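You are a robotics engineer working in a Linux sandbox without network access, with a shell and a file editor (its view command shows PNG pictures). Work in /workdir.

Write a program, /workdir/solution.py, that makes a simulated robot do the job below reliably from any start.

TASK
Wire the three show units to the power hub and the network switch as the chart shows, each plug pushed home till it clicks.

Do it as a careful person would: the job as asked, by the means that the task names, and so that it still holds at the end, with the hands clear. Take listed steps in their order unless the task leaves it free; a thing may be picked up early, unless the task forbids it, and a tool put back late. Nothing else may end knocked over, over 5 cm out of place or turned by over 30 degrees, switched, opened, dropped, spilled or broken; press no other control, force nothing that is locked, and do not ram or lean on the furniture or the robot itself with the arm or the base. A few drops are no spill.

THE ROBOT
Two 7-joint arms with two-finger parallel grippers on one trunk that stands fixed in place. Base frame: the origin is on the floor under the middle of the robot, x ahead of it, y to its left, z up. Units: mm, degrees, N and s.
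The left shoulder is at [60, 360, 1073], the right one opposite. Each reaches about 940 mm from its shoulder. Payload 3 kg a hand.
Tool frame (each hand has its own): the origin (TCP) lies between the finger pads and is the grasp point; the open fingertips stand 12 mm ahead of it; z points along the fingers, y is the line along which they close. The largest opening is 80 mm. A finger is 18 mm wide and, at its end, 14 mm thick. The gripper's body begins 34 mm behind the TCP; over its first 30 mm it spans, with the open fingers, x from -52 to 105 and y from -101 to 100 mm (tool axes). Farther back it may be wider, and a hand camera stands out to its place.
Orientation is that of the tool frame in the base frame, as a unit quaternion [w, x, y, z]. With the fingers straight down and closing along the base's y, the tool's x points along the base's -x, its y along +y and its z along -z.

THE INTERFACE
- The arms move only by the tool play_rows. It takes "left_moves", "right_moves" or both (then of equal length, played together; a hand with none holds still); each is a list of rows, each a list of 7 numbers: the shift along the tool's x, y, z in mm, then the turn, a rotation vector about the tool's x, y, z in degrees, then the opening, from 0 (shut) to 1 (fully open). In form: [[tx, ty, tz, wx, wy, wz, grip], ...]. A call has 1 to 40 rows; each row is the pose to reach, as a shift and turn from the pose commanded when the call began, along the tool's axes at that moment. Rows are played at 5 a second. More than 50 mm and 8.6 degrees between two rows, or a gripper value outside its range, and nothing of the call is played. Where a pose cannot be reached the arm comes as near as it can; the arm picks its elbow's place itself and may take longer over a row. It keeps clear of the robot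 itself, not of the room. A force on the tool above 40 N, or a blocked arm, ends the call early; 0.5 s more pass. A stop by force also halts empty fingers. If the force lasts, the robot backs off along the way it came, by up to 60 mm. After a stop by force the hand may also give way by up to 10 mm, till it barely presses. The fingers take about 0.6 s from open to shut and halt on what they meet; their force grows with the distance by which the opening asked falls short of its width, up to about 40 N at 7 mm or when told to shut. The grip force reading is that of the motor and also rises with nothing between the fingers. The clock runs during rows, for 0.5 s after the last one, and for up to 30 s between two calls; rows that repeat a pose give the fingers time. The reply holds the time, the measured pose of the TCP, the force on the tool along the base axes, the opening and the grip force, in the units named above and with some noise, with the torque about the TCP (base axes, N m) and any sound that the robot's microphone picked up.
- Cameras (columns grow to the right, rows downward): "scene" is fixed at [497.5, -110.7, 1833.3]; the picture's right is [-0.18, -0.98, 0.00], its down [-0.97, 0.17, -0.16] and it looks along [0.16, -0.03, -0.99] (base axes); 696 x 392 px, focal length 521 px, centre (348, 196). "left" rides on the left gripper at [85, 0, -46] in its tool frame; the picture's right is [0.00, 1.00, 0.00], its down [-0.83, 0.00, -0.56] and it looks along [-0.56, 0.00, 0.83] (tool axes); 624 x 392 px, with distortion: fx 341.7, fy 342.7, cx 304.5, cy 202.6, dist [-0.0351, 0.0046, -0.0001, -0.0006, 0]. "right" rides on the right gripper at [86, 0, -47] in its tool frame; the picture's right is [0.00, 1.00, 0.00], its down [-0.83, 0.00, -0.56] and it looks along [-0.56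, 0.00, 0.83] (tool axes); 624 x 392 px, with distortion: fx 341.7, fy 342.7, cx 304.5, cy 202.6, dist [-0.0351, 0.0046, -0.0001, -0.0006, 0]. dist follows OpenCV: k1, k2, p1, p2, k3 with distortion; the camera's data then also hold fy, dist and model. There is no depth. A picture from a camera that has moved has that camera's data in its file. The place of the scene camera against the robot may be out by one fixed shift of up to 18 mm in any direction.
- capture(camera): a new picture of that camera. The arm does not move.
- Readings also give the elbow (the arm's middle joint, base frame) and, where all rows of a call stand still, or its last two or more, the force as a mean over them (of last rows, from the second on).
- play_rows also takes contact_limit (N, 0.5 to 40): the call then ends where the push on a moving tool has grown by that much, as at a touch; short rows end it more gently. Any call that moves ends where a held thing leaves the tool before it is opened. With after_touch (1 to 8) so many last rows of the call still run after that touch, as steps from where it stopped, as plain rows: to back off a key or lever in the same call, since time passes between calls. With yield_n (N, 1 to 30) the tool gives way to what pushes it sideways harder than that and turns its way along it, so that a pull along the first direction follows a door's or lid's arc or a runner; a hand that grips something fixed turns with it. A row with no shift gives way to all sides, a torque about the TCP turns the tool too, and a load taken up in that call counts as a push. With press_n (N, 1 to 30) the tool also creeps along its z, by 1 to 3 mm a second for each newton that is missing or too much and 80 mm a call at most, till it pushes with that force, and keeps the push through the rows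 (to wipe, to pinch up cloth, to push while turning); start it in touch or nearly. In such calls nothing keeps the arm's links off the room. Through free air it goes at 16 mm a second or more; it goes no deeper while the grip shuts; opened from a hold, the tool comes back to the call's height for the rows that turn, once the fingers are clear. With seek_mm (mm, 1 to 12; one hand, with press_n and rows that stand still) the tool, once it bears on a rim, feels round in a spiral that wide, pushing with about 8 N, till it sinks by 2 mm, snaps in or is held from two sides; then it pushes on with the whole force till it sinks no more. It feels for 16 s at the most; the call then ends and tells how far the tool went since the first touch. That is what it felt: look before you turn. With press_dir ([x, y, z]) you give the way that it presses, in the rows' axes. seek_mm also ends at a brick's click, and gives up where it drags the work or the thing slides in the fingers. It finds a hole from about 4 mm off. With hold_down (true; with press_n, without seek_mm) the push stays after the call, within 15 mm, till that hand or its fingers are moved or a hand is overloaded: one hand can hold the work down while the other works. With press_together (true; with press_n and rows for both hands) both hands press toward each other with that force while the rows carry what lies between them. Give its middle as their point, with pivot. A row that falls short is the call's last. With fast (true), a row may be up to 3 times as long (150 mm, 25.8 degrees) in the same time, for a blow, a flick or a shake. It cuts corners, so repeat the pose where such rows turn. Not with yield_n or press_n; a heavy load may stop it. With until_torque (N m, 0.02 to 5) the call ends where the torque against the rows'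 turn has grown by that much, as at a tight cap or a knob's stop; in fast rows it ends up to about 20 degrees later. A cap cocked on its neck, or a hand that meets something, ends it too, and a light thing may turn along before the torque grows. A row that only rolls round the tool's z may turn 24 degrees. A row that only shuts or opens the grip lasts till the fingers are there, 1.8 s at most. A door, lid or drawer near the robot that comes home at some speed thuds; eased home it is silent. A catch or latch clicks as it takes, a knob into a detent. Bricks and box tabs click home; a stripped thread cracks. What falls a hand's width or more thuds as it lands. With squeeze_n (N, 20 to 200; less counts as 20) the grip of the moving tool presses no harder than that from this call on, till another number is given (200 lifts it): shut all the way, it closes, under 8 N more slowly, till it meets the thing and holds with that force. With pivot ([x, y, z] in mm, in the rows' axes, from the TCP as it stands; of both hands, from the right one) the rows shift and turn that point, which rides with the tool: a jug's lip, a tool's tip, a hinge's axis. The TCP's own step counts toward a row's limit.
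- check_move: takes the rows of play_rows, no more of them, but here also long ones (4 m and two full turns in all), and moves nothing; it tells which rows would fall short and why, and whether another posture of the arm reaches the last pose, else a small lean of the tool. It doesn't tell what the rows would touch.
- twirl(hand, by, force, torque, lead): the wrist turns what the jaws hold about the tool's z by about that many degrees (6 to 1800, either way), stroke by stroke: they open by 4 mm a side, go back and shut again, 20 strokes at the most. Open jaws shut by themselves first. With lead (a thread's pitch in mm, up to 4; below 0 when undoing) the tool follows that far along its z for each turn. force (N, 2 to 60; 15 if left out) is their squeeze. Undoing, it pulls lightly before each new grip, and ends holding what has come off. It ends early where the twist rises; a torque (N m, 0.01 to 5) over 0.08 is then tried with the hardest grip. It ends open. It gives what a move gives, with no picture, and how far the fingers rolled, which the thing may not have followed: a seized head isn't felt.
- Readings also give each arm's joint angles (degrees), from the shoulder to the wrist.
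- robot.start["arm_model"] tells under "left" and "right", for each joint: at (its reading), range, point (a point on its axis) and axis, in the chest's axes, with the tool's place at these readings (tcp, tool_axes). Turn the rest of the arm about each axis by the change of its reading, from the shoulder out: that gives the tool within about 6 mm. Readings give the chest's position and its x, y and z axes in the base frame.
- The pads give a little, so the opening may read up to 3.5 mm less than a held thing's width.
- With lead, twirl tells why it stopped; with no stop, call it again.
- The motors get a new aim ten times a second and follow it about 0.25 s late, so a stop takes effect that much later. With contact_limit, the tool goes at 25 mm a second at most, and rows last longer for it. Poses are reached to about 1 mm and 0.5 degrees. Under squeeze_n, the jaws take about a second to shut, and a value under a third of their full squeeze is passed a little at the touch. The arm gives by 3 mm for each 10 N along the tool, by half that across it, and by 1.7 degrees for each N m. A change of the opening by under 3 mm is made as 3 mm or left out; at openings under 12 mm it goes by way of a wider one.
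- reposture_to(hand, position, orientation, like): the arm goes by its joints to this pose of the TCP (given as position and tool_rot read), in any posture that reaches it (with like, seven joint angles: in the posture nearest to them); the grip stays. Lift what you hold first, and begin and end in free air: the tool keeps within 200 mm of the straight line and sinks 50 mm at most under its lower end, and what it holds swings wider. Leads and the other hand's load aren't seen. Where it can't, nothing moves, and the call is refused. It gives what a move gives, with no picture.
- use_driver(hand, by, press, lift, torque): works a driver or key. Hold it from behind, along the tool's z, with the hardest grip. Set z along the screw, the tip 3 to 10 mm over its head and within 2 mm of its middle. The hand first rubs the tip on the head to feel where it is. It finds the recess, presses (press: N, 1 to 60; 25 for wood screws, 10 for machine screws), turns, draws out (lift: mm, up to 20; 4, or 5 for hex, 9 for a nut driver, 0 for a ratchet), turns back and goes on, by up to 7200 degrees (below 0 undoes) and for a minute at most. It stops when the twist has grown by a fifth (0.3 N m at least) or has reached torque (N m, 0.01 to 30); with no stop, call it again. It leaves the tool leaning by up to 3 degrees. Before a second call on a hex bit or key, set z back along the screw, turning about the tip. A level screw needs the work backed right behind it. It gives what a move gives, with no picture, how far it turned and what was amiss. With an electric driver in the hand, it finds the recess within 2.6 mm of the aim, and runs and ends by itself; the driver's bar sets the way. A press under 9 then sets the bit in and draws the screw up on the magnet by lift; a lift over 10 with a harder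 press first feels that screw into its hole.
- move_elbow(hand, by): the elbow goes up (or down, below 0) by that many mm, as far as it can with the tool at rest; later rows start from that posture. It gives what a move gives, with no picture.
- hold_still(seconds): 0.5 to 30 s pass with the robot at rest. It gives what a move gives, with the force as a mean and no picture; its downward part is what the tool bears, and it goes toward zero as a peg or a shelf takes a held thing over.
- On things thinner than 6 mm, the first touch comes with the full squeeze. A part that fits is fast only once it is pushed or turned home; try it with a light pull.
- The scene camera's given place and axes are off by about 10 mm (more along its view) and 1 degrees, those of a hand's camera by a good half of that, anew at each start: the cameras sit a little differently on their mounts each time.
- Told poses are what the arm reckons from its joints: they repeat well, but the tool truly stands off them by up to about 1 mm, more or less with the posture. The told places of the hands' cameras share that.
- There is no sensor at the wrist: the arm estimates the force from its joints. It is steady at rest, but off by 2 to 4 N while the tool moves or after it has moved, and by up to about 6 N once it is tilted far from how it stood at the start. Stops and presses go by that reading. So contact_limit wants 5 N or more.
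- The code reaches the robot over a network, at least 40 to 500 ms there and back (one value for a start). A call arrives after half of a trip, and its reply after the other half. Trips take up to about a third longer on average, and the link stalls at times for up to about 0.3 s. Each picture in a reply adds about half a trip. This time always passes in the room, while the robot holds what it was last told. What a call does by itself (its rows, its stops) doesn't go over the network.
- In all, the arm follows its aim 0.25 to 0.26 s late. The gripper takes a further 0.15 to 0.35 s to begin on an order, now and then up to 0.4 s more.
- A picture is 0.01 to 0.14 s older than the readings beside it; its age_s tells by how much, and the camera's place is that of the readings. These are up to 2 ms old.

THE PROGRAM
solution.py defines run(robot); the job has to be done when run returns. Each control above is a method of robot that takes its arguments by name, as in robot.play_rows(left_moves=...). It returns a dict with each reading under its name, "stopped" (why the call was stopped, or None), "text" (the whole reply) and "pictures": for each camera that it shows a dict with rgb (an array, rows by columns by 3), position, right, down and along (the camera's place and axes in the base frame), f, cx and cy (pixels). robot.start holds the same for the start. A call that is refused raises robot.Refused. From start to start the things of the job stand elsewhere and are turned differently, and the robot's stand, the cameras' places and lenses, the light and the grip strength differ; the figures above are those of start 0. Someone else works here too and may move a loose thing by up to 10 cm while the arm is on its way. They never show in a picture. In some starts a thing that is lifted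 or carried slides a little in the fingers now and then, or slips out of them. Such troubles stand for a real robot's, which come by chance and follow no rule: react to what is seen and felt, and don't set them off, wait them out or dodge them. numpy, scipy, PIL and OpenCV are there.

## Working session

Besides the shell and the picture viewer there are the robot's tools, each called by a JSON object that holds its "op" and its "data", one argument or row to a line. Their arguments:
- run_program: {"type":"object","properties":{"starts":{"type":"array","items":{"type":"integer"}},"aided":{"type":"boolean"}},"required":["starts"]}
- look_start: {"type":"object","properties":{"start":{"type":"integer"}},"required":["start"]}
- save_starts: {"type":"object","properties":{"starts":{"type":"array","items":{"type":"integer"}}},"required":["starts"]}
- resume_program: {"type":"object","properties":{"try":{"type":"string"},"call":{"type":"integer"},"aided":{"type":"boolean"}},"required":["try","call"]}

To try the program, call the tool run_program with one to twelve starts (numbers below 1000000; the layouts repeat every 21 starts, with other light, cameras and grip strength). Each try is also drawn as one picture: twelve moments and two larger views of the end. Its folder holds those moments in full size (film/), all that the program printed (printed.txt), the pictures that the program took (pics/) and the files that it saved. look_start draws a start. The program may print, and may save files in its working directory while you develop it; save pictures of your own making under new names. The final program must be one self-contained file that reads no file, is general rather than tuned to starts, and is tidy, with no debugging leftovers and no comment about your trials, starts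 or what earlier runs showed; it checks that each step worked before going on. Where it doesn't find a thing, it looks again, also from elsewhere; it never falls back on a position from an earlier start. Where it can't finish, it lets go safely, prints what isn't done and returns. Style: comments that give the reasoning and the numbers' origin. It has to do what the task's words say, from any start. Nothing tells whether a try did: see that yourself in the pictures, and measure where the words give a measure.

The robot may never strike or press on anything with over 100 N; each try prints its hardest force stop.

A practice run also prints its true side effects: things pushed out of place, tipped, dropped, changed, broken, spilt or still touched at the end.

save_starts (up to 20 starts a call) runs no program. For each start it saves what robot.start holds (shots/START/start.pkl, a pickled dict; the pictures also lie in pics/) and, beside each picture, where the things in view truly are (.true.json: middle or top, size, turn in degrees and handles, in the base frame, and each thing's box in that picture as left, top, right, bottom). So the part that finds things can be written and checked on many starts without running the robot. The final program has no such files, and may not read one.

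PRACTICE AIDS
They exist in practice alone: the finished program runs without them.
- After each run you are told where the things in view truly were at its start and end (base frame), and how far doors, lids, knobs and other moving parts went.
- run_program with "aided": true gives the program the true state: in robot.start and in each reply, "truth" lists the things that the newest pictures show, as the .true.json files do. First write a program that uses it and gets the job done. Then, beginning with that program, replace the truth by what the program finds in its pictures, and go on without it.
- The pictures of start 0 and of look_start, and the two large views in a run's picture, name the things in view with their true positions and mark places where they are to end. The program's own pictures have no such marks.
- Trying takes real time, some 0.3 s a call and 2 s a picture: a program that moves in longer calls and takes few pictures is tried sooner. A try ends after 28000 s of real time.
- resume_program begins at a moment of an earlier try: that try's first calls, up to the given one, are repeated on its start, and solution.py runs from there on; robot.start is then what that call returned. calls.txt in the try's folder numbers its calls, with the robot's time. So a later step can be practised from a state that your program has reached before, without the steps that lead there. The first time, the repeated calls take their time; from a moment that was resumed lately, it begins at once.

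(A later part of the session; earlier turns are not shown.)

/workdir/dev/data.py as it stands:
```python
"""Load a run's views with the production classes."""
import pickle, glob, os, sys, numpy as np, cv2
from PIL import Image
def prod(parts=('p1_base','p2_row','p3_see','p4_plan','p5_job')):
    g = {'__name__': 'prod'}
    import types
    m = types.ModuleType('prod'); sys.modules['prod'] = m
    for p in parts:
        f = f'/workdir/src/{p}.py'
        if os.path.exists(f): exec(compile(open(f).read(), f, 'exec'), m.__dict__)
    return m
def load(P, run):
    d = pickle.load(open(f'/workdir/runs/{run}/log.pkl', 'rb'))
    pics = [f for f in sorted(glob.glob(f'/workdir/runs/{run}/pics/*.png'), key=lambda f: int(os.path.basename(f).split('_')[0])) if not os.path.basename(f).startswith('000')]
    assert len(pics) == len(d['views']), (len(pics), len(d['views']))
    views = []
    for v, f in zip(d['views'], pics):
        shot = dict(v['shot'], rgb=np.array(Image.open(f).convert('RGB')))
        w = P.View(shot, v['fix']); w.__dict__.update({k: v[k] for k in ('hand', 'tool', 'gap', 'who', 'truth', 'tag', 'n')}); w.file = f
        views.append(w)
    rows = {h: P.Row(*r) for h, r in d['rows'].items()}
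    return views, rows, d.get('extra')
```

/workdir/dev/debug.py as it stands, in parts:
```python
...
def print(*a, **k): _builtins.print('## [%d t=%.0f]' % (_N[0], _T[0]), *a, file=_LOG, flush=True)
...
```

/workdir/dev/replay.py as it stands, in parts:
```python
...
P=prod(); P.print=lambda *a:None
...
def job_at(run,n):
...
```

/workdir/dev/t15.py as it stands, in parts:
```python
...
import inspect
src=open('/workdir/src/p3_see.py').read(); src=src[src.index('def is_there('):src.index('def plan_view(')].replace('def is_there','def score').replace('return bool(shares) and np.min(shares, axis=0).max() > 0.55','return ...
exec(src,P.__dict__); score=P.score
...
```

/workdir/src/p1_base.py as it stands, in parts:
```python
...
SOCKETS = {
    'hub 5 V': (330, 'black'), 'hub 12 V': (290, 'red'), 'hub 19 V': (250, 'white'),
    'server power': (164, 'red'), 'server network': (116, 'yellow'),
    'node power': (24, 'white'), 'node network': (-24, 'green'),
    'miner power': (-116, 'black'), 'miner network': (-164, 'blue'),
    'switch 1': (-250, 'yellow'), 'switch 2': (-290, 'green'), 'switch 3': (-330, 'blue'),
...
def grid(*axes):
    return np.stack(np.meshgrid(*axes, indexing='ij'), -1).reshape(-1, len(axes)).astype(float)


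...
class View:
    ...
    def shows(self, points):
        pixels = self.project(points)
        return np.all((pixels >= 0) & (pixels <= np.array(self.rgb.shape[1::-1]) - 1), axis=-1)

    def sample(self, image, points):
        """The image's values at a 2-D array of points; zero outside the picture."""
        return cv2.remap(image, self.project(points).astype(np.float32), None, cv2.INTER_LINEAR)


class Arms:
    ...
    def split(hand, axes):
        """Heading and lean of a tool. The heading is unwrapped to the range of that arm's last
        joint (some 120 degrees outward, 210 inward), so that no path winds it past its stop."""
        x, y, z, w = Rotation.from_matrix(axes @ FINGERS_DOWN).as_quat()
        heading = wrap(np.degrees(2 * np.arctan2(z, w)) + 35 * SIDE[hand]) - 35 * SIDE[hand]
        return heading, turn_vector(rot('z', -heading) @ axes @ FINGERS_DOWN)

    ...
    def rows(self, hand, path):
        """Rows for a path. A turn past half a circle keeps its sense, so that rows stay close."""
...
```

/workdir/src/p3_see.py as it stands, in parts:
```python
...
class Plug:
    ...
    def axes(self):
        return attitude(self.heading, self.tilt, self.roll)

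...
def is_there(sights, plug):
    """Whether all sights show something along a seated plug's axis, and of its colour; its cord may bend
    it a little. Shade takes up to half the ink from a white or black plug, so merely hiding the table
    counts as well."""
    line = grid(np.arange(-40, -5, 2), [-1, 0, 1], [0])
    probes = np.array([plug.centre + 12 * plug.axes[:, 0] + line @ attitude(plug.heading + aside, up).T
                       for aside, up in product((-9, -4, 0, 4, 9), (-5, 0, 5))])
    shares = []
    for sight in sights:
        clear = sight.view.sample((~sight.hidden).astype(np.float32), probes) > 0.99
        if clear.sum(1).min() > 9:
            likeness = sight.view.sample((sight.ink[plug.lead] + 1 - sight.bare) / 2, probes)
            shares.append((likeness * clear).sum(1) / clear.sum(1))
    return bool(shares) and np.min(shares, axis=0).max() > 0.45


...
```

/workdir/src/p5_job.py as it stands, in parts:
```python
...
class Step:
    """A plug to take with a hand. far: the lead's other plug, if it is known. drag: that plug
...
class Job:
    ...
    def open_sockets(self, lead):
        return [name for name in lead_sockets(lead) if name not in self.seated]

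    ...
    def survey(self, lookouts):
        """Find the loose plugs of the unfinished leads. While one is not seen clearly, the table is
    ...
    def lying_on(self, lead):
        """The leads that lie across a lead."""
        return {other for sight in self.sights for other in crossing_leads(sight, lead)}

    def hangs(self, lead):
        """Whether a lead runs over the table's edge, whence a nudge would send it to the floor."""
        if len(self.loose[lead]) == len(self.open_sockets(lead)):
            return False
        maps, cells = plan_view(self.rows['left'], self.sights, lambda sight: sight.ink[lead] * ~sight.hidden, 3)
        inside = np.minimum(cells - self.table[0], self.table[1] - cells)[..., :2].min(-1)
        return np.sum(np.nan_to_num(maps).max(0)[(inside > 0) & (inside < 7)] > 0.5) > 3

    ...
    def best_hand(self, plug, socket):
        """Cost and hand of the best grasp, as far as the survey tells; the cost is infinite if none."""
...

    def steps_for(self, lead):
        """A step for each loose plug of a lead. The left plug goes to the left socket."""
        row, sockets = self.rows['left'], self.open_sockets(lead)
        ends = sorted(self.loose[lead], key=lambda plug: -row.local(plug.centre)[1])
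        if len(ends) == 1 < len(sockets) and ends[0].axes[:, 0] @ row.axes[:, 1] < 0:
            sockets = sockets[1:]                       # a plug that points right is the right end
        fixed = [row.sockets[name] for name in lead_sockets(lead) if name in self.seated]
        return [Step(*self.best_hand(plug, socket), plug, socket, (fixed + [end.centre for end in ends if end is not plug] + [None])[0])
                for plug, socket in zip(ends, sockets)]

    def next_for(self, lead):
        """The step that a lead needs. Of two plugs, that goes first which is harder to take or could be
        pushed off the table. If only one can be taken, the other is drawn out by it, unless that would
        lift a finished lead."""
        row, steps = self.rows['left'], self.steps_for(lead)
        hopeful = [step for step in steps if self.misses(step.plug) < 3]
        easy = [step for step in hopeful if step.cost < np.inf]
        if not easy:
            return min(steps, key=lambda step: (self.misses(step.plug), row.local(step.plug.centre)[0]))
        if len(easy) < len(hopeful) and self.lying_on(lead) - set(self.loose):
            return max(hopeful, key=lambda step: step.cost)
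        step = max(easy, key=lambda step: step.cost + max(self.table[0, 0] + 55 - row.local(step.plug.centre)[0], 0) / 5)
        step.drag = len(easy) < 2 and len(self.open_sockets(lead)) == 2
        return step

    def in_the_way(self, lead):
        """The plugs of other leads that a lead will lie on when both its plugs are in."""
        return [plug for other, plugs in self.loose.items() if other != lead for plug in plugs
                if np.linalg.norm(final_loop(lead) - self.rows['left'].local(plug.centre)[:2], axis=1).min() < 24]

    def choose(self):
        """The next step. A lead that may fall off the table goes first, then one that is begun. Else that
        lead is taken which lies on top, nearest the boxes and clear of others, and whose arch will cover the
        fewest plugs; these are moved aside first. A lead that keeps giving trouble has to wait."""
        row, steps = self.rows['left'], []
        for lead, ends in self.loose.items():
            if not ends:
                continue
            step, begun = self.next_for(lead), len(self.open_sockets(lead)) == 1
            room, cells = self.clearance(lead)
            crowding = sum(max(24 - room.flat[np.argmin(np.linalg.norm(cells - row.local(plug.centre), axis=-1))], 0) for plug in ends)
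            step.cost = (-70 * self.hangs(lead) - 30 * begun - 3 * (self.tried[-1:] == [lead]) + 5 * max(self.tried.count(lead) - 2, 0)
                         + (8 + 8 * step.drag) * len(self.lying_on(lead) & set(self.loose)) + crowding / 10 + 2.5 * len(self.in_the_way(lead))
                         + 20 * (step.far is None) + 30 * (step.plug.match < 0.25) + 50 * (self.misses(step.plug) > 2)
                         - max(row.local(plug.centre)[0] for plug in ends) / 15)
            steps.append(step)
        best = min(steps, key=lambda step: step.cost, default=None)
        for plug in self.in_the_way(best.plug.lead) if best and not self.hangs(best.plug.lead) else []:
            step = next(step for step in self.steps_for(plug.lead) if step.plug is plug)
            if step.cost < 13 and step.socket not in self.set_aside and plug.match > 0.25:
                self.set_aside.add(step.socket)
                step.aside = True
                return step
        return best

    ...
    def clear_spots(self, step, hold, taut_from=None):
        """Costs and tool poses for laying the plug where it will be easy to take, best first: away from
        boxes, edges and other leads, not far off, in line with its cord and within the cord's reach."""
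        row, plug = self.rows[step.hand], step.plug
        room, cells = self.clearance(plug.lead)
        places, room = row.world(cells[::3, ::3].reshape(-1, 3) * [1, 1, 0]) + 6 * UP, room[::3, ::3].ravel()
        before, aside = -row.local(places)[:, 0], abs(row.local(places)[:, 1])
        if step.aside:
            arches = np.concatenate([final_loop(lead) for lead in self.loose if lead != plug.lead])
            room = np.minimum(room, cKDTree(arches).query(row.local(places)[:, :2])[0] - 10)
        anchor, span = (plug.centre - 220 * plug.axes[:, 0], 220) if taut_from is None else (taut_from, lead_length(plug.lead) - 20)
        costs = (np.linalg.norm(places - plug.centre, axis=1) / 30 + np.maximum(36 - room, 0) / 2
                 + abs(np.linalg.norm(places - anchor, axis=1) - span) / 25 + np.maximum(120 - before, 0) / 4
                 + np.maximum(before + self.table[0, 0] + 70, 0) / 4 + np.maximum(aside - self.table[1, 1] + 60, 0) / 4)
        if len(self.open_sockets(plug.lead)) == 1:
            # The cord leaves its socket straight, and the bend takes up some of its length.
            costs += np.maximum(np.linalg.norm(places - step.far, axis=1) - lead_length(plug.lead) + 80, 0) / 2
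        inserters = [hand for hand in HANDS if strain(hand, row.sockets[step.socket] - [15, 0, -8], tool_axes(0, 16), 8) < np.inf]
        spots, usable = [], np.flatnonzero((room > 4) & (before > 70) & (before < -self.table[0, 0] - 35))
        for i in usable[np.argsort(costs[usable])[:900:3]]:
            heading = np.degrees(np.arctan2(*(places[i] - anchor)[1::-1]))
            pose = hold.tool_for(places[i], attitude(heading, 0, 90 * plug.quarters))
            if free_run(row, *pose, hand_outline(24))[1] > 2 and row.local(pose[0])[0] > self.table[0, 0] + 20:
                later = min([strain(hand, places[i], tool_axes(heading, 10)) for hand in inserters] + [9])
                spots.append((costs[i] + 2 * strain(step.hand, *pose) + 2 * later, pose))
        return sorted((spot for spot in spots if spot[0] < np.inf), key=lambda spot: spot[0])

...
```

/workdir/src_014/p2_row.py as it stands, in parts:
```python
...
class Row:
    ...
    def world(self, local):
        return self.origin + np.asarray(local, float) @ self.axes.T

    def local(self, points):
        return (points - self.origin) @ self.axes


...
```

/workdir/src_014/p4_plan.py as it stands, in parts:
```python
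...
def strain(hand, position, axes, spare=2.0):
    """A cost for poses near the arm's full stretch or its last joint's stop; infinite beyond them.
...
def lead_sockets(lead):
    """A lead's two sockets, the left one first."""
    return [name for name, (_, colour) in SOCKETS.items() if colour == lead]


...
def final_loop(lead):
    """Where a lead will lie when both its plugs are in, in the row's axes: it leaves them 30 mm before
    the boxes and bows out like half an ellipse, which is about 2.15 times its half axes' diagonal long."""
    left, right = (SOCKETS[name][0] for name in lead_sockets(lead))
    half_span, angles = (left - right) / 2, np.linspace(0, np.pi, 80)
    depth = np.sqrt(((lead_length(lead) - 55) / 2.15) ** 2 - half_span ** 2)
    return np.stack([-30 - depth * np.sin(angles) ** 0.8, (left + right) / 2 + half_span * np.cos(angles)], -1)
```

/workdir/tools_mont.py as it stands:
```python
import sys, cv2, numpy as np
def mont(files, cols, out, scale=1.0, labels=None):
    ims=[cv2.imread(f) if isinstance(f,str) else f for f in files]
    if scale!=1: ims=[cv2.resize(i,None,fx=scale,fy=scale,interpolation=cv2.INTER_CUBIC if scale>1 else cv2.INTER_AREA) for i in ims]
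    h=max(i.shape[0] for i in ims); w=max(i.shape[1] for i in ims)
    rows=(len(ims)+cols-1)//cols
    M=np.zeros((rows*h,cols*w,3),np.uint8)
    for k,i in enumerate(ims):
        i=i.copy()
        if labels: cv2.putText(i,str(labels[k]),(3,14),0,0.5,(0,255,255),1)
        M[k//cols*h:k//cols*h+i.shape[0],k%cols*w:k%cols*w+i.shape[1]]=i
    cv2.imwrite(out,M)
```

View /workdir/v/a.png

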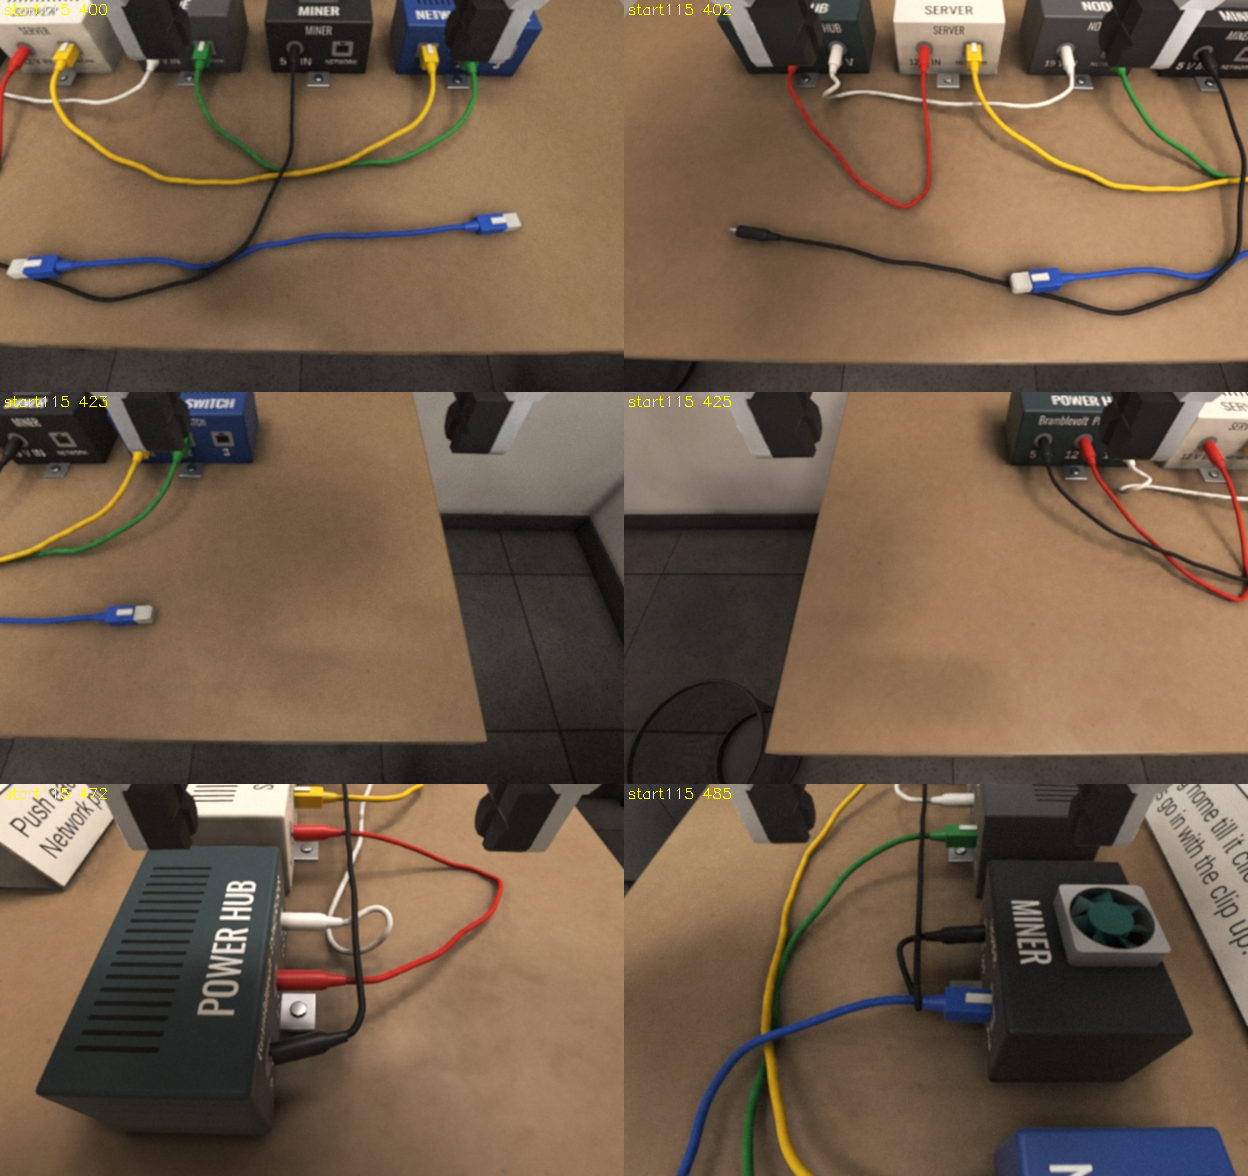

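```bash
cd /workdir/dev; cat > t16.py <<'EOF'
"""Chooser's terms at steps; picture of the survey."""
from replay import *
from tools_mont import mont
ims=[];lab=[]
for a in sys.argv[1:]:
    run,n=a.split(':'); J,st=job_at(run,int(n)); row=J.rows['left']; print(a,'was',st.plug.lead,st.socket)
    for lead,ends in J.loose.items():
        print('  ',lead,[tuple(row.local(p.centre)[:2].round().astype(int).tolist()) for p in ends],'under',J.lying_on(lead),'way',[getattr(p,'plug',p).lead for p in J.in_the_way(lead)])
    print('  ->',J.choose())
    O=[s.view for s in J.sights[:4]]
    xs=np.arange(10,-280,-1.3); ys=np.arange(480,-480,-1.3); cells=P.grid(xs,ys,[3]).reshape(len(xs),len(ys),3); pts=row.world(cells)
    best=np.argmin([np.where(v.shows(pts),np.linalg.norm(pts-v.origin,axis=-1),1e5) for v in O],axis=0)
    im=np.choose(best[...,None],[v.sample(v.rgb,pts) for v in O])[...,::-1].copy(); ims.append(im); lab.append(a[4:])
mont(ims,2,'/workdir/v/a.png',1,lab)
EOF
cd ..; python3 dev/steps.py 016_start109 016_start127 016_start108 | cut -c1-150 | sed -E 's/\| z[^|]*\| p[^ ]* r[^ ]* / /; s/ m0\.[0-9]+//'
```

```text
== 016_start109
  43 L red[626 308 744] h112 -> hub 12 V DRAG  w10.2 q4.3 D c0.2 gap9.0 draw_out SNAP
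  73 L red[661 -9 744] h-44 -> server power  w10.2 q4.0 D c0.0 gap8.8 SNAP
 103 R blue[699 -191 744] h84 -> miner network ASIDE  w14.0 q4.1 D c0.2 gap13.1 lay_down
 127 R green[738 -126 744] h94 -> node network  w14.0 q0.0 D c2.9 FORCE:touch_down
 146 R green[738 -126 744] h93 -> node network  w0.0 q0.0 rake c0.2 rake
 169 R green[691 -136 744] h113 -> node network  w14.0 q5.0 D c0.2 gap13.0 SNAP
 193 R green[737 -448 744] h-62 -> switch 2  w14.0 q0.2 D c2.7 gap13.0 nosnap SNAP
 218 L black[596 135 744] h108 -> hub 5 V  w10.2 q0.9 move c13.7 gap8.8 lay_down
 247 R black[685 -441 744] h-75 -> miner power  w10.2 q3.3 D c0.5 gap8.8 SNAP
 271 L black[671 172 744] h77 -> hub 5 V  w10.2 q3.7 D c0.9 gap8.8 SNAP
 294 L white[558 -29 744] h-121 -> node power  w10.2 q4.0 D c2.9 gap8.6 SNAP
 318 L white[637 210 744] h92 -> hub 19 V  w10.2 q4.6 D c0.0 gap8.8 SNAP
 342 R yellow[656 -322 744] h-89 -> switch 1 ASIDE  w14.0 q4.4 D c0.0 gap13.1 LOST:pick
 362 R blue[649 -115 744] h115 -> miner network  w14.0 q3.6 D c0.6 gap13.0 SNAP
 386 R blue[688 -469 744] h-77 -> switch 3  w14.0 q3.3 D c0.6 gap13.1 nosnap nosnap lay_down
 415 R blue[655 -472 744] h-82 -> switch 3  w14.0 q3.4 D c0.3 gap13.0 SNAP
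 439 L yellow[572 192 744] h103 -> server network  w14.0 q3.8 D c1.1 gap13.0 SNAP
 462 R yellow[667 -382 744] h-78 -> switch 1  w14.0 q4.1 D c0.0 gap13.0 SNAP
[501 t=1073] All twelve plugs clicked and were seen home.
[508 t=1084] END real 1126 cpu 86
== 016_start127
  43 L red[638 432 744] h119 -> hub 12 V DRAG  w10.2 q3.4 D c0.0 gap9.0 draw_out SNAP
  67 L red[650 109 744] h-47 -> server power  w10.2 q4.2 D c0.0 gap9.0 SNAP
  91 L white[694 59 744] h-82 -> node power  w10.2 q5.0 D c0.2 gap9.0 SNAP
 115 L white[685 323 744] h80 -> hub 19 V  w10.2 q5.0 D c0.0 gap9.0 LOST:pick
 136 L white[673 309 744] h80 -> hub 19 V  w10.2 q5.0 D c0.0 gap9.0 SNAP
 160 R green[679 -8 744] h84 -> node network ASIDE  w14.0 q4.1 D c0.0 gap13.2 lay_down
 183 R black[556 -278 744] h-97 -> miner power  w10.2 q4.2 D c0.0 gap9.0 SNAP
 207 L black[629 309 744] h83 -> hub 5 V  w10.2 q3.5 D c0.0 gap9.0 SNAP
 230 R blue[649 15 744] h109 -> miner network ASIDE  w14.0 q2.4 D c1.2 gap12.9 lay_down
 259 L yellow[565 278 744] h112 -> server network  w14.0 q3.9 D c0.9 FORCE:touch_down gap13.2 SNAP
 283 R yellow[700 -284 744] h-92 -> switch 1  w14.0 q-1.6 move c13.8 gap12.9 lay_down
 306 R yellow[636 -278 744] h-111 -> switch 1  w14.0 q5.0 D c0.7 gap13.2 SNAP
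 330 R green[701 -50 744] h83 -> node network  w14.0 q-1.4 move c13.0 gap12.7 lay_down LOST:lay_down
 354 R green[695 -63 744] h87 -> node network  w14.0 q2.5 D c1.1 gap12.7 SNAP
 378 R green[652 -364 744] h-90 -> switch 2  w14.0 q0.6 D c3.5 gap13.3 nosnap SNAP
 403 R blue[689 18 744] h89 -> miner network  w14.0 q3.7 D c0.1 gap13.2 SNAP
 427 R blue[678 -351 744] h-75 -> switch 3  w14.0 q4.6 D c0.0 gap13.2 SNAP
[467 t=894] All twelve plugs clicked and were seen home.
[474 t=905] END real 1052 cpu 69
== 016_start108
  43 L yellow[647 315 745] h91 -> server network ASIDE  w14.0 q4.4 D c0.0 gap13.1 lay_down
  66 L red[749 488 745] h90 -> hub 12 V DRAG  w10.2 q3.2 D c0.2 gap9.0 draw_out SNAP
  91 L red[695 186 745] h-7 -> server power  w10.2 q3.5 D c0.2 gap9.0 SNAP
 115 R yellow[667 -136 745] h-86 -> switch 1 ASIDE  w14.0 q4.3 D c0.0 gap13.0 lay_down
 144 L green[734 67 745] h87 -> node network  w14.0 q-0.5 D c5.1 gap12.8 nosnap SNAP
 175 R green[710 -296 745] h-66 -> switch 2  w14.0 q1.2 D c1.8 gap13.1 nosnap SNAP
 206 L white[671 88 745] h-91 -> node power ASIDE  w10.2 q5.0 D c0.0 gap9.0 lay_down
 236 L white[573 99 745] h-118 -> node power  w10.2 q5.0 D c0.0 gap9.0 SNAP
 266 L white[683 368 745] h78 -> hub 19 V  w10.2 q4.8 D c0.0 gap9.0 SNAP
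 296 R blue[587 29 745] h101 -> miner network  w14.0 q4.3 D c0.0 gap13.1 SNAP
 326 R blue[665 -359 745] h-66 -> switch 3  w14.0 q4.5 D c0.0 gap13.1 SNAP
 356 R yellow[633 -269 745] h-110 -> switch 1  w14.0 q5.0 D c0.5 gap13.1 SNAP
 386 L yellow[675 239 745] h75 -> server network  w14.0 q-0.3 D c4.6 gap13.1 SNAP
 410 L black[617 381 745] h88 -> hub 5 V  w10.2 q3.9 D c0.0 gap9.0 SNAP
 434 R black[615 -130 745] h-92 -> miner power  w10.2 q4.3 D c0.0 gap9.0 SNAP
[473 t=902] All twelve plugs clicked and were seen home.
[480 t=911] END real 1014 cpu 95
```

```bash
cd /workdir; cp -r src src_016; python3 - <<'EOF'
def sub(f,a,b):
    s=open(f).read(); assert s.count(a)==1,(f,a[:50]); open(f,'w').write(s.replace(a,b))
sub('src/p3_see.py',"product((-9, -4, 0, 4, 9), (-5, 0, 5))","product(range(-20, 21, 5), (-10, -5, 0, 5, 10))")
open('src/p4_plan.py','a').write('''

def would_hook(lead, place, far, socket):
    """Whether a finished lead would lie on the cord from place to far (row axes), and that plug then be
    carried over it to its socket. The two leads would be hooked round each other, which pulls them taut
    unless they have to cross anyway."""
    left, right = (SOCKETS[name][0] for name in lead_sockets(lead))
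    if sum(right < SOCKETS[name][0] < left for name in lead_sockets(SOCKETS[socket][1])) == 1:
        return False
    arch = cKDTree(final_loop(lead))
    return all(arch.query(np.linspace(place[:2], end, 120))[0].min() < 8 for end in (far[:2], [-30, SOCKETS[socket][0]]))
''')
f='src/p5_job.py'
s=open(f).read(); i=s.index("    def steps_for("); j=s.index("    def next_for(")
s=s[:i]+'''    def ends_of(self, lead):
        """Each loose plug of a lead, with its socket and the lead's other end. The left plug goes to the left socket."""
        row, sockets = self.rows['left'], self.open_sockets(lead)
        plugs = sorted(self.loose[lead], key=lambda plug: -row.local(plug.centre)[1])
        if len(plugs) == 1 < len(sockets) and plugs[0].axes[:, 0] @ row.axes[:, 1] < 0:
            sockets = sockets[1:]                       # a plug that points right is the right end
        fixed = [row.sockets[name] for name in lead_sockets(lead) if name in self.seated]
        return [(plug, socket, (fixed + [other.centre for other in plugs if other is not plug] + [None])[0])
                for plug, socket in zip(plugs, sockets)]

    def step_for(self, plug, socket, far):
        return Step(*self.best_hand(plug, socket), plug, socket, far)

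'''+s[j:]
i=s.index("    def in_the_way("); j=s.index("    def choose(")
s=s[:i]+'''    def in_the_way(self, lead):
        """The ends of other leads that a lead will hinder once it is in, each with a cost: it may lie on
        their plugs, or get hooked with them."""
        row, found = self.rows['left'], []
        for plug, socket, far in (end for other in self.loose if other != lead for end in self.ends_of(other)):
            place = row.local(plug.centre)
            cost = (2.5 * (np.linalg.norm(final_loop(lead) - place[:2], axis=1).min() < 24)
                    + 8 * (far is not None and would_hook(lead, place, row.local(far), socket)))
            found += [(cost, (plug, socket, far))] * int(cost > 0)
        return found

'''+s[j:]
open(f,'w').write(s)
sub(f,"row, steps = self.rows['left'], self.steps_for(lead)","row, steps = self.rows['left'], [self.step_for(*end) for end in self.ends_of(lead)]")
sub(f,"2.5 * len(self.in_the_way(lead))","sum(cost for cost, _ in self.in_the_way(lead))")
sub(f,"""        for plug in self.in_the_way(best.plug.lead) if best and not self.hangs(best.plug.lead) else []:
            step = next(step for step in self.steps_for(plug.lead) if step.plug is plug)
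            if step.cost < 13 and step.socket not in self.set_aside and plug.match > 0.25:
""","""        for _, end in self.in_the_way(best.plug.lead) if best and not self.hangs(best.plug.lead) else []:
            step = self.step_for(*end)
            if step.cost < 13 and step.socket not in self.set_aside and step.plug.match > 0.25:
""")
sub(f,"""        if step.aside:
            arches = np.concatenate([final_loop(lead) for lead in self.loose if lead != plug.lead])
            room = np.minimum(room, cKDTree(arches).query(row.local(places)[:, :2])[0] - 10)
""","""        coming = [lead for lead in self.loose if lead != plug.lead and step.aside]
        for lead in coming:
            room = np.minimum(room, cKDTree(final_loop(lead)).query(row.local(places)[:, :2])[0] - 10)
""")
sub(f,"""                spots.append((costs[i] + 2 * strain(step.hand, *pose) + 2 * later, pose))""",
"""                hooks = sum(would_hook(lead, row.local(places[i]), row.local(anchor), step.socket) for lead in coming)
                spots.append((costs[i] + 2 * strain(step.hand, *pose) + 2 * later + 10 * hooks, pose))""")
EOF
cd dev; sed -i "s/\[getattr(p,'plug',p).lead for p in J.in_the_way(lead)\]/[(c,e[1]) for c,e in J.in_the_way(lead)]/" t16.py; python3 t16.py 016_start115:379 016_start109:218 016_start127:160 016_start127:183 016_start108:66 016_start108:356 015_start106:162 015_start106:208
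```

```text
016_start115:379 was black miner power
   yellow [(26, 149), (26, -264)] under set() way []
   green [(27, -8), (24, -272)] under set() way []
   blue [(-218, 75), (-177, -285)] under set() way []
   red [(22, 271), (20, 166)] under set() way []
   white [(-33, 224), (-39, 36)] under {'red', 'yellow'} way []
   black [(-247, -288), (-185, 293)] under set() way []
  -> right green[824.2 -322.8 745.2] h8 t0.0 r0 m0.44 -> switch 2 c3.0
016_start109:218 was black hub 5 V
   yellow [(-223, 280), (-143, -230)] under {'white'} way []
   green [(31, -8), (28, -310)] under set() way []
   blue [(-193, -110), (-133, -456)] under {'black'} way [(np.float64(2.5), 'switch 1'), (np.float64(8.0), 'miner power')]
   red [(23, 167), (20, 276)] under set() way []
   white [(-151, 426), (-241, 72)] under {'black'} way []
   black [(-203, 236), (-114, -346)] under set() way []
  -> right green[827.9 -410.8 744.9] h4 t0.0 r0 m0.57 -> switch 2 c2.8
016_start127:160 was green node network
   yellow [(-231, 290), (-65, -190)] under set() way [(np.float64(2.5), 'node network')]
   green [(-162, -422), (-120, -8)] under {'yellow'} way []
   blue [(-237, -51), (-87, -367)] under {'green'} way [(np.float64(2.5), 'switch 1')]
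   red [(22, 167), (20, 274)] under {'white'} way []
   white [(-19, 263)] under {'red'} way []
   black [(-243, -279), (-172, 305)] under set() way [(np.float64(2.5), 'node network')]
  -> right green[679.8 -8.1 744.7] h84 t0.0 r0 m0.57 -> node network ASIDE c0.0
016_start127:183 was black miner power
   yellow [(-140, -248), (-227, 261)] under set() way []
   green [(-176, -82), (-164, -492)] under {'yellow'} way []
   blue [(-237, -51), (-87, -367)] under {'green'} way [(np.float64(2.5), 'switch 1')]
   red [(21, 167), (19, 275)] under {'white'} way []
   white [(-22, 263)] under {'red'} way []
   black [(-243, -279), (-172, 305)] under set() way []
  -> left red[818.6 275.3 744.7] h2 t0.0 r0 m0.63 -> hub 12 V c11.4
016_start108:66 was red hub 12 V
   yellow [(-132, -188), (-143, 327)] under set() way [(np.float64(8.0), 'server power'), (np.float64(2.5), 'node power')]
   green [(-71, -398), (-65, 16)] under set() way [(np.float64(2.5), 'switch 1')]
   blue [(-212, -22), (-145, -373)] under set() way [(np.float64(2.5), 'switch 1')]
   red [(-50, 437), (-42, 84)] under set() way [(np.float64(8.0), 'server network')]
   white [(-95, 408), (-127, 41)] under {'blue'} way [(np.float64(2.5), 'node network')]
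   black [(-183, 330), (-192, -256)] under {'blue'} way [(np.float64(8.0), 'hub 12 V'), (np.float64(8.0), 'hub 19 V'), (np.float64(2.5), 'node power')]
  -> right yellow[667.4 -136.8 745.5] h-86 t0.0 r0 m0.53 -> switch 1 ASIDE c0.0
016_start108:356 was yellow switch 1
   yellow [(-166, -320), (-125, 188)] under {'blue', 'red'} way []
   green [(27, -50), (27, -316)] under {'blue'} way []
   blue [(28, -170), (-16, -357)] under {'yellow'} way []
   red [(25, 169), (24, 314)] under {'white'} way [(np.float64(10.5), 'server network')]
   white [(-34, 259), (-46, 22)] under {'red'} way [(np.float64(2.5), 'server network')]
   black [(-182, 331), (-186, -255)] under set() way [(np.float64(2.5), 'server network')]
  -> right green[826.9 -264.5 745.5] h3 t0.0 r0 m0.62 -> switch 2 c11.0
015_start106:162 was yellow server network
   yellow [(-230, 275), (-148, -234)] under set() way []
   green [(-162, -489), (-177, -79)] under set() way []
   blue [(-237, -48), (-86, -363)] under {'green'} way [(np.float64(2.5), 'switch 1')]
   red [(23, 167), (18, 275)] under {'white'} way []
   white [] under {'red'} way []
   black [(-243, -277), (-172, 305)] under {'blue'} way []
  -> left red[818.8 274.1 745.1] h6 t0.0 r0 m0.70 -> hub 12 V c11.3
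015_start106:208 was black miner power
   yellow [(26, 150), (25, -263)] under set() way []
   green [(-160, -486), (-167, -73)] under set() way []
   blue [(-238, -49), (-85, -366)] under {'green'} way []
   red [(22, 167), (-7, 306)] under {'white'} way []
   white [] under {'red', 'yellow'} way []
   black [(-243, -277), (-172, 305)] under set() way []
  -> right yellow[826.1 -263.7 745.1] h-1 t0.0 r0 m0.54 -> switch 1 c3.1
```

View /workdir/v/a.png

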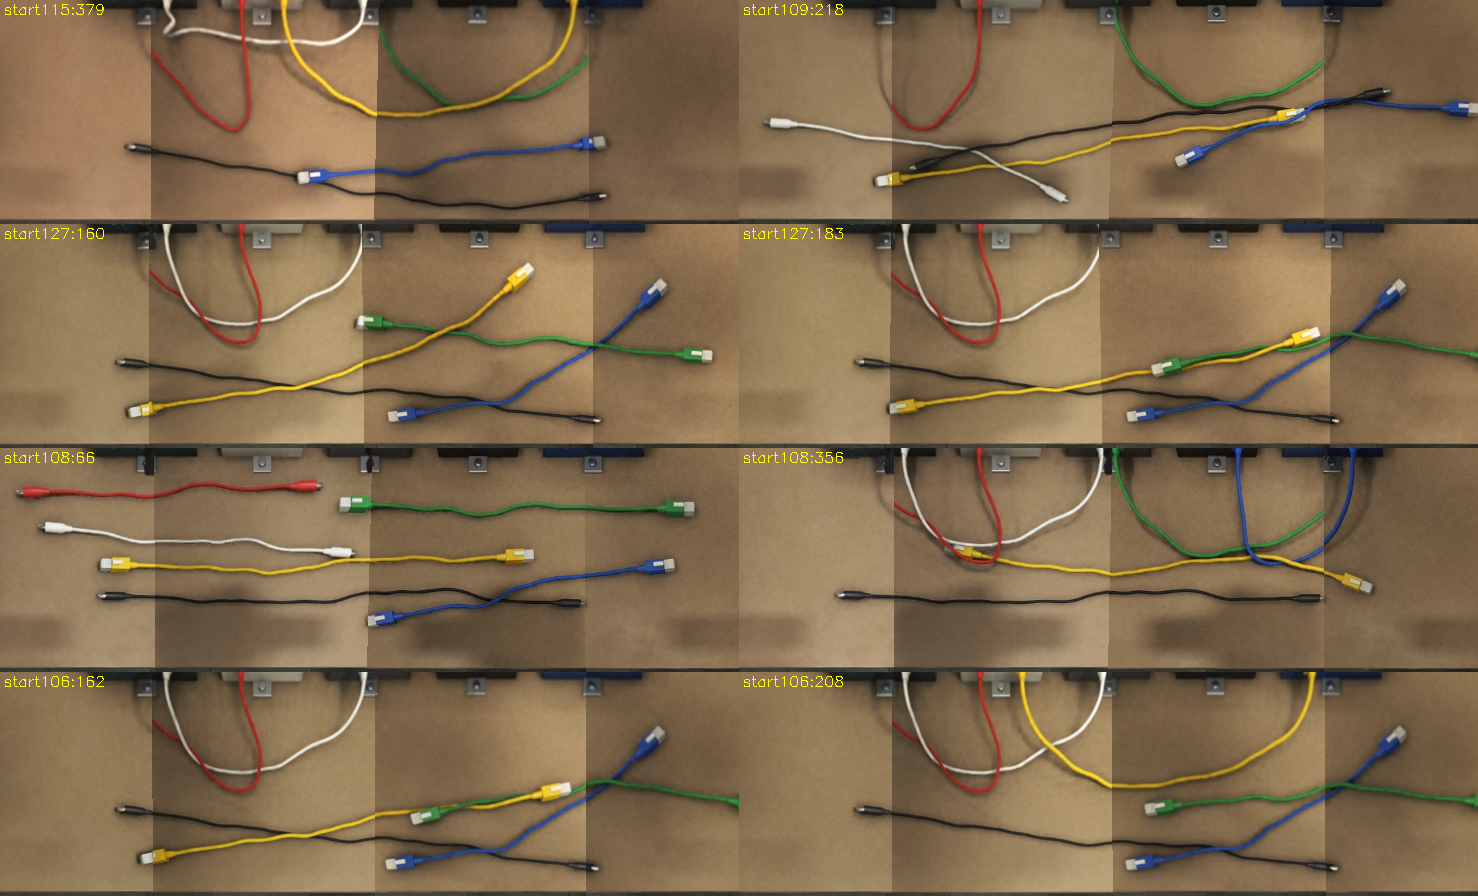

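```bash
cd /workdir && ls && wc -l src/*.py && cat src/p1_base.py
```

```text
__pycache__
build.sh
dev
pics
runs
shots
solution.py
src
src_010
src_013
src_014
src_016
start0
tools_mont.py
v
  239 src/p1_base.py
  150 src/p2_row.py
  344 src/p3_see.py
  179 src/p4_plan.py
  511 src/p5_job.py
 1423 total
"""Wire three show units to a power hub and a network switch, as the chart shows.

The program finds the row of sockets and calibrates both hand cameras on it. Then, plug by plug,
it surveys the table, measures the chosen plug from three close views, picks it up and pushes it
home till the click is heard. A plug that lies badly is first turned over or laid on a clear spot.
At the end every socket is looked at once more. Units: mm, degrees, N.
"""
from dataclasses import dataclass
from itertools import combinations, product

import cv2
import numpy as np
from scipy.optimize import least_squares, minimize
from scipy.spatial import cKDTree
from scipy.spatial.transform import Rotation

# ------------------------------------------------------------------------------------ the job
# The five boxes are screwed down in one row. All sizes in this block were measured in calibrated
# close-up pictures or by touch. Per socket: its offset to the left of the row's middle, and the
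# lead that the wiring chart gives it.
SOCKETS = {
    'hub 5 V': (330, 'black'), 'hub 12 V': (290, 'red'), 'hub 19 V': (250, 'white'),
    'server power': (164, 'red'), 'server network': (116, 'yellow'),
    'node power': (24, 'white'), 'node network': (-24, 'green'),
    'miner power': (-116, 'black'), 'miner network': (-164, 'blue'),
    'switch 1': (-250, 'yellow'), 'switch 2': (-290, 'green'), 'switch 3': (-330, 'blue'),
}
POWER, NETWORK = ('red', 'white', 'black'), ('yellow', 'green', 'blue')
LEADS = POWER + NETWORK
SOCKET_HEIGHT = 34.0
# Solids of the row: offset to the left, half width, from and to behind the faces, height.
BOXES = [(290, 65, 0, 72, 67), (140, 52, 0, 72, 67), (0, 52, 0, 82, 67), (-140, 52, 0, 72, 67),
         (-290, 65, 0, 62, 67), (-140, 24, 20, 68, 80)]                # the last is the miner's fan
TAB_HALF_WIDTH, TAB_LENGTH, TAB_HEIGHT = 11, 22, 5                     # screw tab before each box

# ---------------------------------------------------------------------------------- the robot
HANDS = ('left', 'right')
SIDE = {'left': 1, 'right': -1}
OTHER = {'left': 'right', 'right': 'left'}
FULL_OPENING = 80.0
FINGERS_DOWN = np.diag([-1.0, 1.0, -1.0])
UP = np.array([0.0, 0.0, 1.0])


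def rot(axis, angle):
    i, j = {'x': (1, 2), 'y': (2, 0), 'z': (0, 1)}[axis]
    matrix, cos, sin = np.eye(3), np.cos(np.radians(angle)), np.sin(np.radians(angle))
    matrix[i, i], matrix[i, j], matrix[j, i], matrix[j, j] = cos, -sin, sin, cos
    return matrix


def turn(vector):
    return Rotation.from_rotvec(vector, degrees=True).as_matrix()


def turn_vector(matrix):
    return Rotation.from_matrix(matrix).as_rotvec(degrees=True)


def attitude(heading, tilt=0.0, roll=0.0):
    """Axes (ahead, left, up) of a thing that points along heading, its nose raised by tilt."""
    return rot('z', heading) @ rot('y', -tilt) @ rot('x', roll)


def tool_axes(heading=0.0, pitch=0.0, roll=0.0):
    """Fingers down, the camera looking along heading; pitch swings the fingertips forward."""
    return attitude(heading, 0.0, roll) @ rot('y', -pitch) @ FINGERS_DOWN


def wrap(angle):
    return (angle + 180.0) % 360.0 - 180.0


def grid(*axes):
    return np.stack(np.meshgrid(*axes, indexing='ij'), -1).reshape(-1, len(axes)).astype(float)


class GiveUp(Exception):
    """The job cannot be carried on."""


class View:
    """A hand camera's picture. fix holds the shift and turn that correct the camera's told pose."""

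    def __init__(self, shot, fix):
        self.shot, self.rgb = shot, shot['rgb']
        told = Rotation.from_matrix(np.array([shot['right'], shot['down'], shot['along']]).T).as_matrix()
        self.origin = shot['position'] + told @ fix[:3]
        self.axes = told @ turn(fix[3:])

    def project(self, points):
        """Pixels (column, row) of base-frame points; far outside the picture if behind the lens."""
        local = (points - self.origin) @ self.axes
        depth = np.maximum(local[..., 2], 1e-3)
        x, y = local[..., 0] / depth, local[..., 1] / depth
        k1, k2, p1, p2 = self.shot.get('dist', np.zeros(5))[:4]
        r2 = np.minimum(x * x + y * y, 3.0)            # the lens model only holds inside the picture
        gain = 1 + r2 * (k1 + r2 * k2)
        column = self.shot['cx'] + self.shot['f'] * (x * gain + 2 * p1 * x * y + p2 * (r2 + 2 * x * x))
        row = self.shot['cy'] + self.shot.get('fy', self.shot['f']) * (y * gain + p1 * (r2 + 2 * y * y) + 2 * p2 * x * y)
        return np.where(local[..., 2:] > 5, np.clip(np.stack([column, row], -1), -1e4, 1e4), -1e4)

    def shows(self, points):
        pixels = self.project(points)
        return np.all((pixels >= 0) & (pixels <= np.array(self.rgb.shape[1::-1]) - 1), axis=-1)

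    def sample(self, image, points):
        """The image's values at a 2-D array of points; zero outside the picture."""
        return cv2.remap(image, self.project(points).astype(np.float32), None, cv2.INTER_LINEAR)


class Arms:
    """Moves to absolute poses, on top of the robot's relative rows. Each call starts afresh from
    the measured pose, so errors do not add up; a long move ends within a few mm, a short one within 1."""

    def __init__(self, robot):
        self.robot, self.reading = robot, robot.start
        self.opening = {hand: min(self.gap(hand), FULL_OPENING) for hand in HANDS}
        self.camera_fix = {hand: np.zeros(6) for hand in HANDS}
        self.clicks = self.pops = 0             # heard so far: plugs going home, plugs coming out

    def pose(self, hand):
        w, x, y, z = self.reading[hand + '_tool_rot']
        return np.array(self.reading[hand + '_position'], float), Rotation.from_quat([x, y, z, w]).as_matrix()

    def gap(self, hand):
        return self.reading[hand + '_finger_gap']

    def call(self, control, **arguments):
        """Any control of the robot. Each reply may tell of sounds."""
        reply = getattr(self.robot, control)(**arguments)
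        heard = ' '.join(line for line in reply['text'].splitlines() if line.startswith('heard'))
        self.clicks += heard.count('snap')
        self.pops += heard.count('pop')
        return reply

    def look(self, hand):
        view = View(self.call('capture', camera=hand)['pictures'][hand], self.camera_fix[hand])
        view.hand, view.tool, view.gap = hand, self.pose(hand), self.gap(hand)
        return view

    @staticmethod
    def split(hand, axes):
        """Heading and lean of a tool. The heading is unwrapped to the range of that arm's last
        joint (some 120 degrees outward, 210 inward), so that no path winds it past its stop."""
        x, y, z, w = Rotation.from_matrix(axes @ FINGERS_DOWN).as_quat()
        heading = wrap(np.degrees(2 * np.arctan2(z, w)) + 35 * SIDE[hand]) - 35 * SIDE[hand]
        return heading, turn_vector(rot('z', -heading) @ axes @ FINGERS_DOWN)

    @staticmethod
    def reach_left(hand, position, axes):
        """Millimetres by which the arm could still stretch at this pose. From the arm model: the
        wrist lies 207 mm behind the TCP and 88 mm off the tool's axis, at most 719 from the shoulder."""
        arm = position - 207 * axes[:, 2] - [60, 360 * SIDE[hand], 1073]
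        along = arm @ axes[:, 2]
        return 719 - np.hypot(along, np.sqrt(arm @ arm - along ** 2) - 88)

    def path(self, hand, poses, step, angle_step=6.5):
        """Poses at most step mm and angle_step degrees apart, from the present one through poses."""
        path, (start, start_axes) = [], self.pose(hand)
        for end, end_axes in poses:
            (h0, lean0), (h1, lean1) = self.split(hand, start_axes), self.split(hand, end_axes)
            angle = np.hypot(h1 - h0, np.linalg.norm(lean1 - lean0))
            count = int(np.ceil(max(np.linalg.norm(end - start) / step, angle / angle_step, 1e-3)))
            for t in np.arange(1, count + 1) / count:
                axes = rot('z', h0 + t * (h1 - h0)) @ turn(lean0 + t * (lean1 - lean0)) @ FINGERS_DOWN
                path.append((start + t * (end - start), axes))
            start, start_axes = end, end_axes
        return path

    def rows(self, hand, path):
        """Rows for a path. A turn past half a circle keeps its sense, so that rows stay close."""
        origin, frame = self.pose(hand)
        rows, last = [], np.zeros(3)
        for position, axes in path:
            vector = turn_vector(frame.T @ axes)
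            if np.linalg.norm(vector - last) > 180:
                vector *= 1 - 360 / np.linalg.norm(vector)
            rows.append([*(frame.T @ (position - origin)), *vector, self.opening[hand] / FULL_OPENING])
            last = vector
        return np.array(rows).tolist()

    def send(self, control, **arguments):
        """One call that moves. True unless it was stopped or refused."""
        try:
            self.reading = self.call(control, **arguments)
        except self.robot.Refused:
            return False
        return not self.reading['stopped']

    def play(self, paths, **options):
        """Play the paths of one or both hands together. True if nothing stopped them."""
        length = max(map(len, paths.values()))
        paths = {hand: path + path[-1:] * (length - len(path)) for hand, path in paths.items()}
        per_call = 26                                           # so many rows turn by under half a circle
        for first in range(0, length, per_call):
            moves = {hand + '_moves': self.rows(hand, path[first:first + per_call]) for hand, path in paths.items()}
            if not self.send('play_rows', **moves, **options):
                return False
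        return True

    def is_at(self, hand, pose, tolerance=8.0):
        position, axes = self.pose(hand)
        return max(np.linalg.norm(position - pose[0]), np.linalg.norm(turn_vector(axes.T @ pose[1]))) < tolerance

    def go(self, hand, *poses, step=40.0, opening=None, **options):
        """Move through poses, and rest for one row so that the arm settles. True if it arrived."""
        if opening is not None:
            self.opening[hand] = opening
        path = self.path(hand, poses, step)
        return self.play({hand: path + path[-1:]}, **options) and self.is_at(hand, poses[-1])

    def travel(self, poses):
        """Take empty hands, opened, to poses high over the table. An arm that a joint's stop holds
        back is brought there in the posture it had at the start."""
        self.opening.update(dict.fromkeys(poses, FULL_OPENING))
        paths = {hand: self.path(hand, [pose], 47.0) for hand, pose in poses.items()}
        self.play({hand: path + path[-1:] for hand, path in paths.items()})
        for hand, (position, axes) in poses.items():
            if not self.is_at(hand, (position, axes), 20.0):
                self.send('reposture_to', hand=hand, position=position.tolist(), like=self.robot.start[hand + '_joint angles'],
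                          orientation=np.roll(Rotation.from_matrix(axes).as_quat(), 1).tolist())

    def grip(self, hand, opening, back=0.0):
        """Set the fingers' opening, after drawing back along them. Any load is taken off first, or
        the fingers would scrape; the arm gives by 0.3 mm a newton along them and half that across."""
        force = self.pose(hand)[1].T @ self.reading[hand + '_wrist_force']
        shift = np.sign(force) * np.maximum(abs(force) - 4, 0) * [0.15, 0.15, 0.3] - [0, 0, back]
        rows = [[*shift.tolist(), 0, 0, 0, gap / FULL_OPENING] for gap in (self.opening[hand], opening, opening)]
        self.opening[hand] = opening
        return self.send('play_rows', **{hand + '_moves': rows})

    def can_reach(self, hand, *poses):
        rows = self.rows(hand, self.path(hand, poses, 150.0, 30.0))
        try:
            return 'fall short' not in self.call('check_move', **{hand + '_moves': rows})['text']
        except self.robot.Refused:
            return False
```

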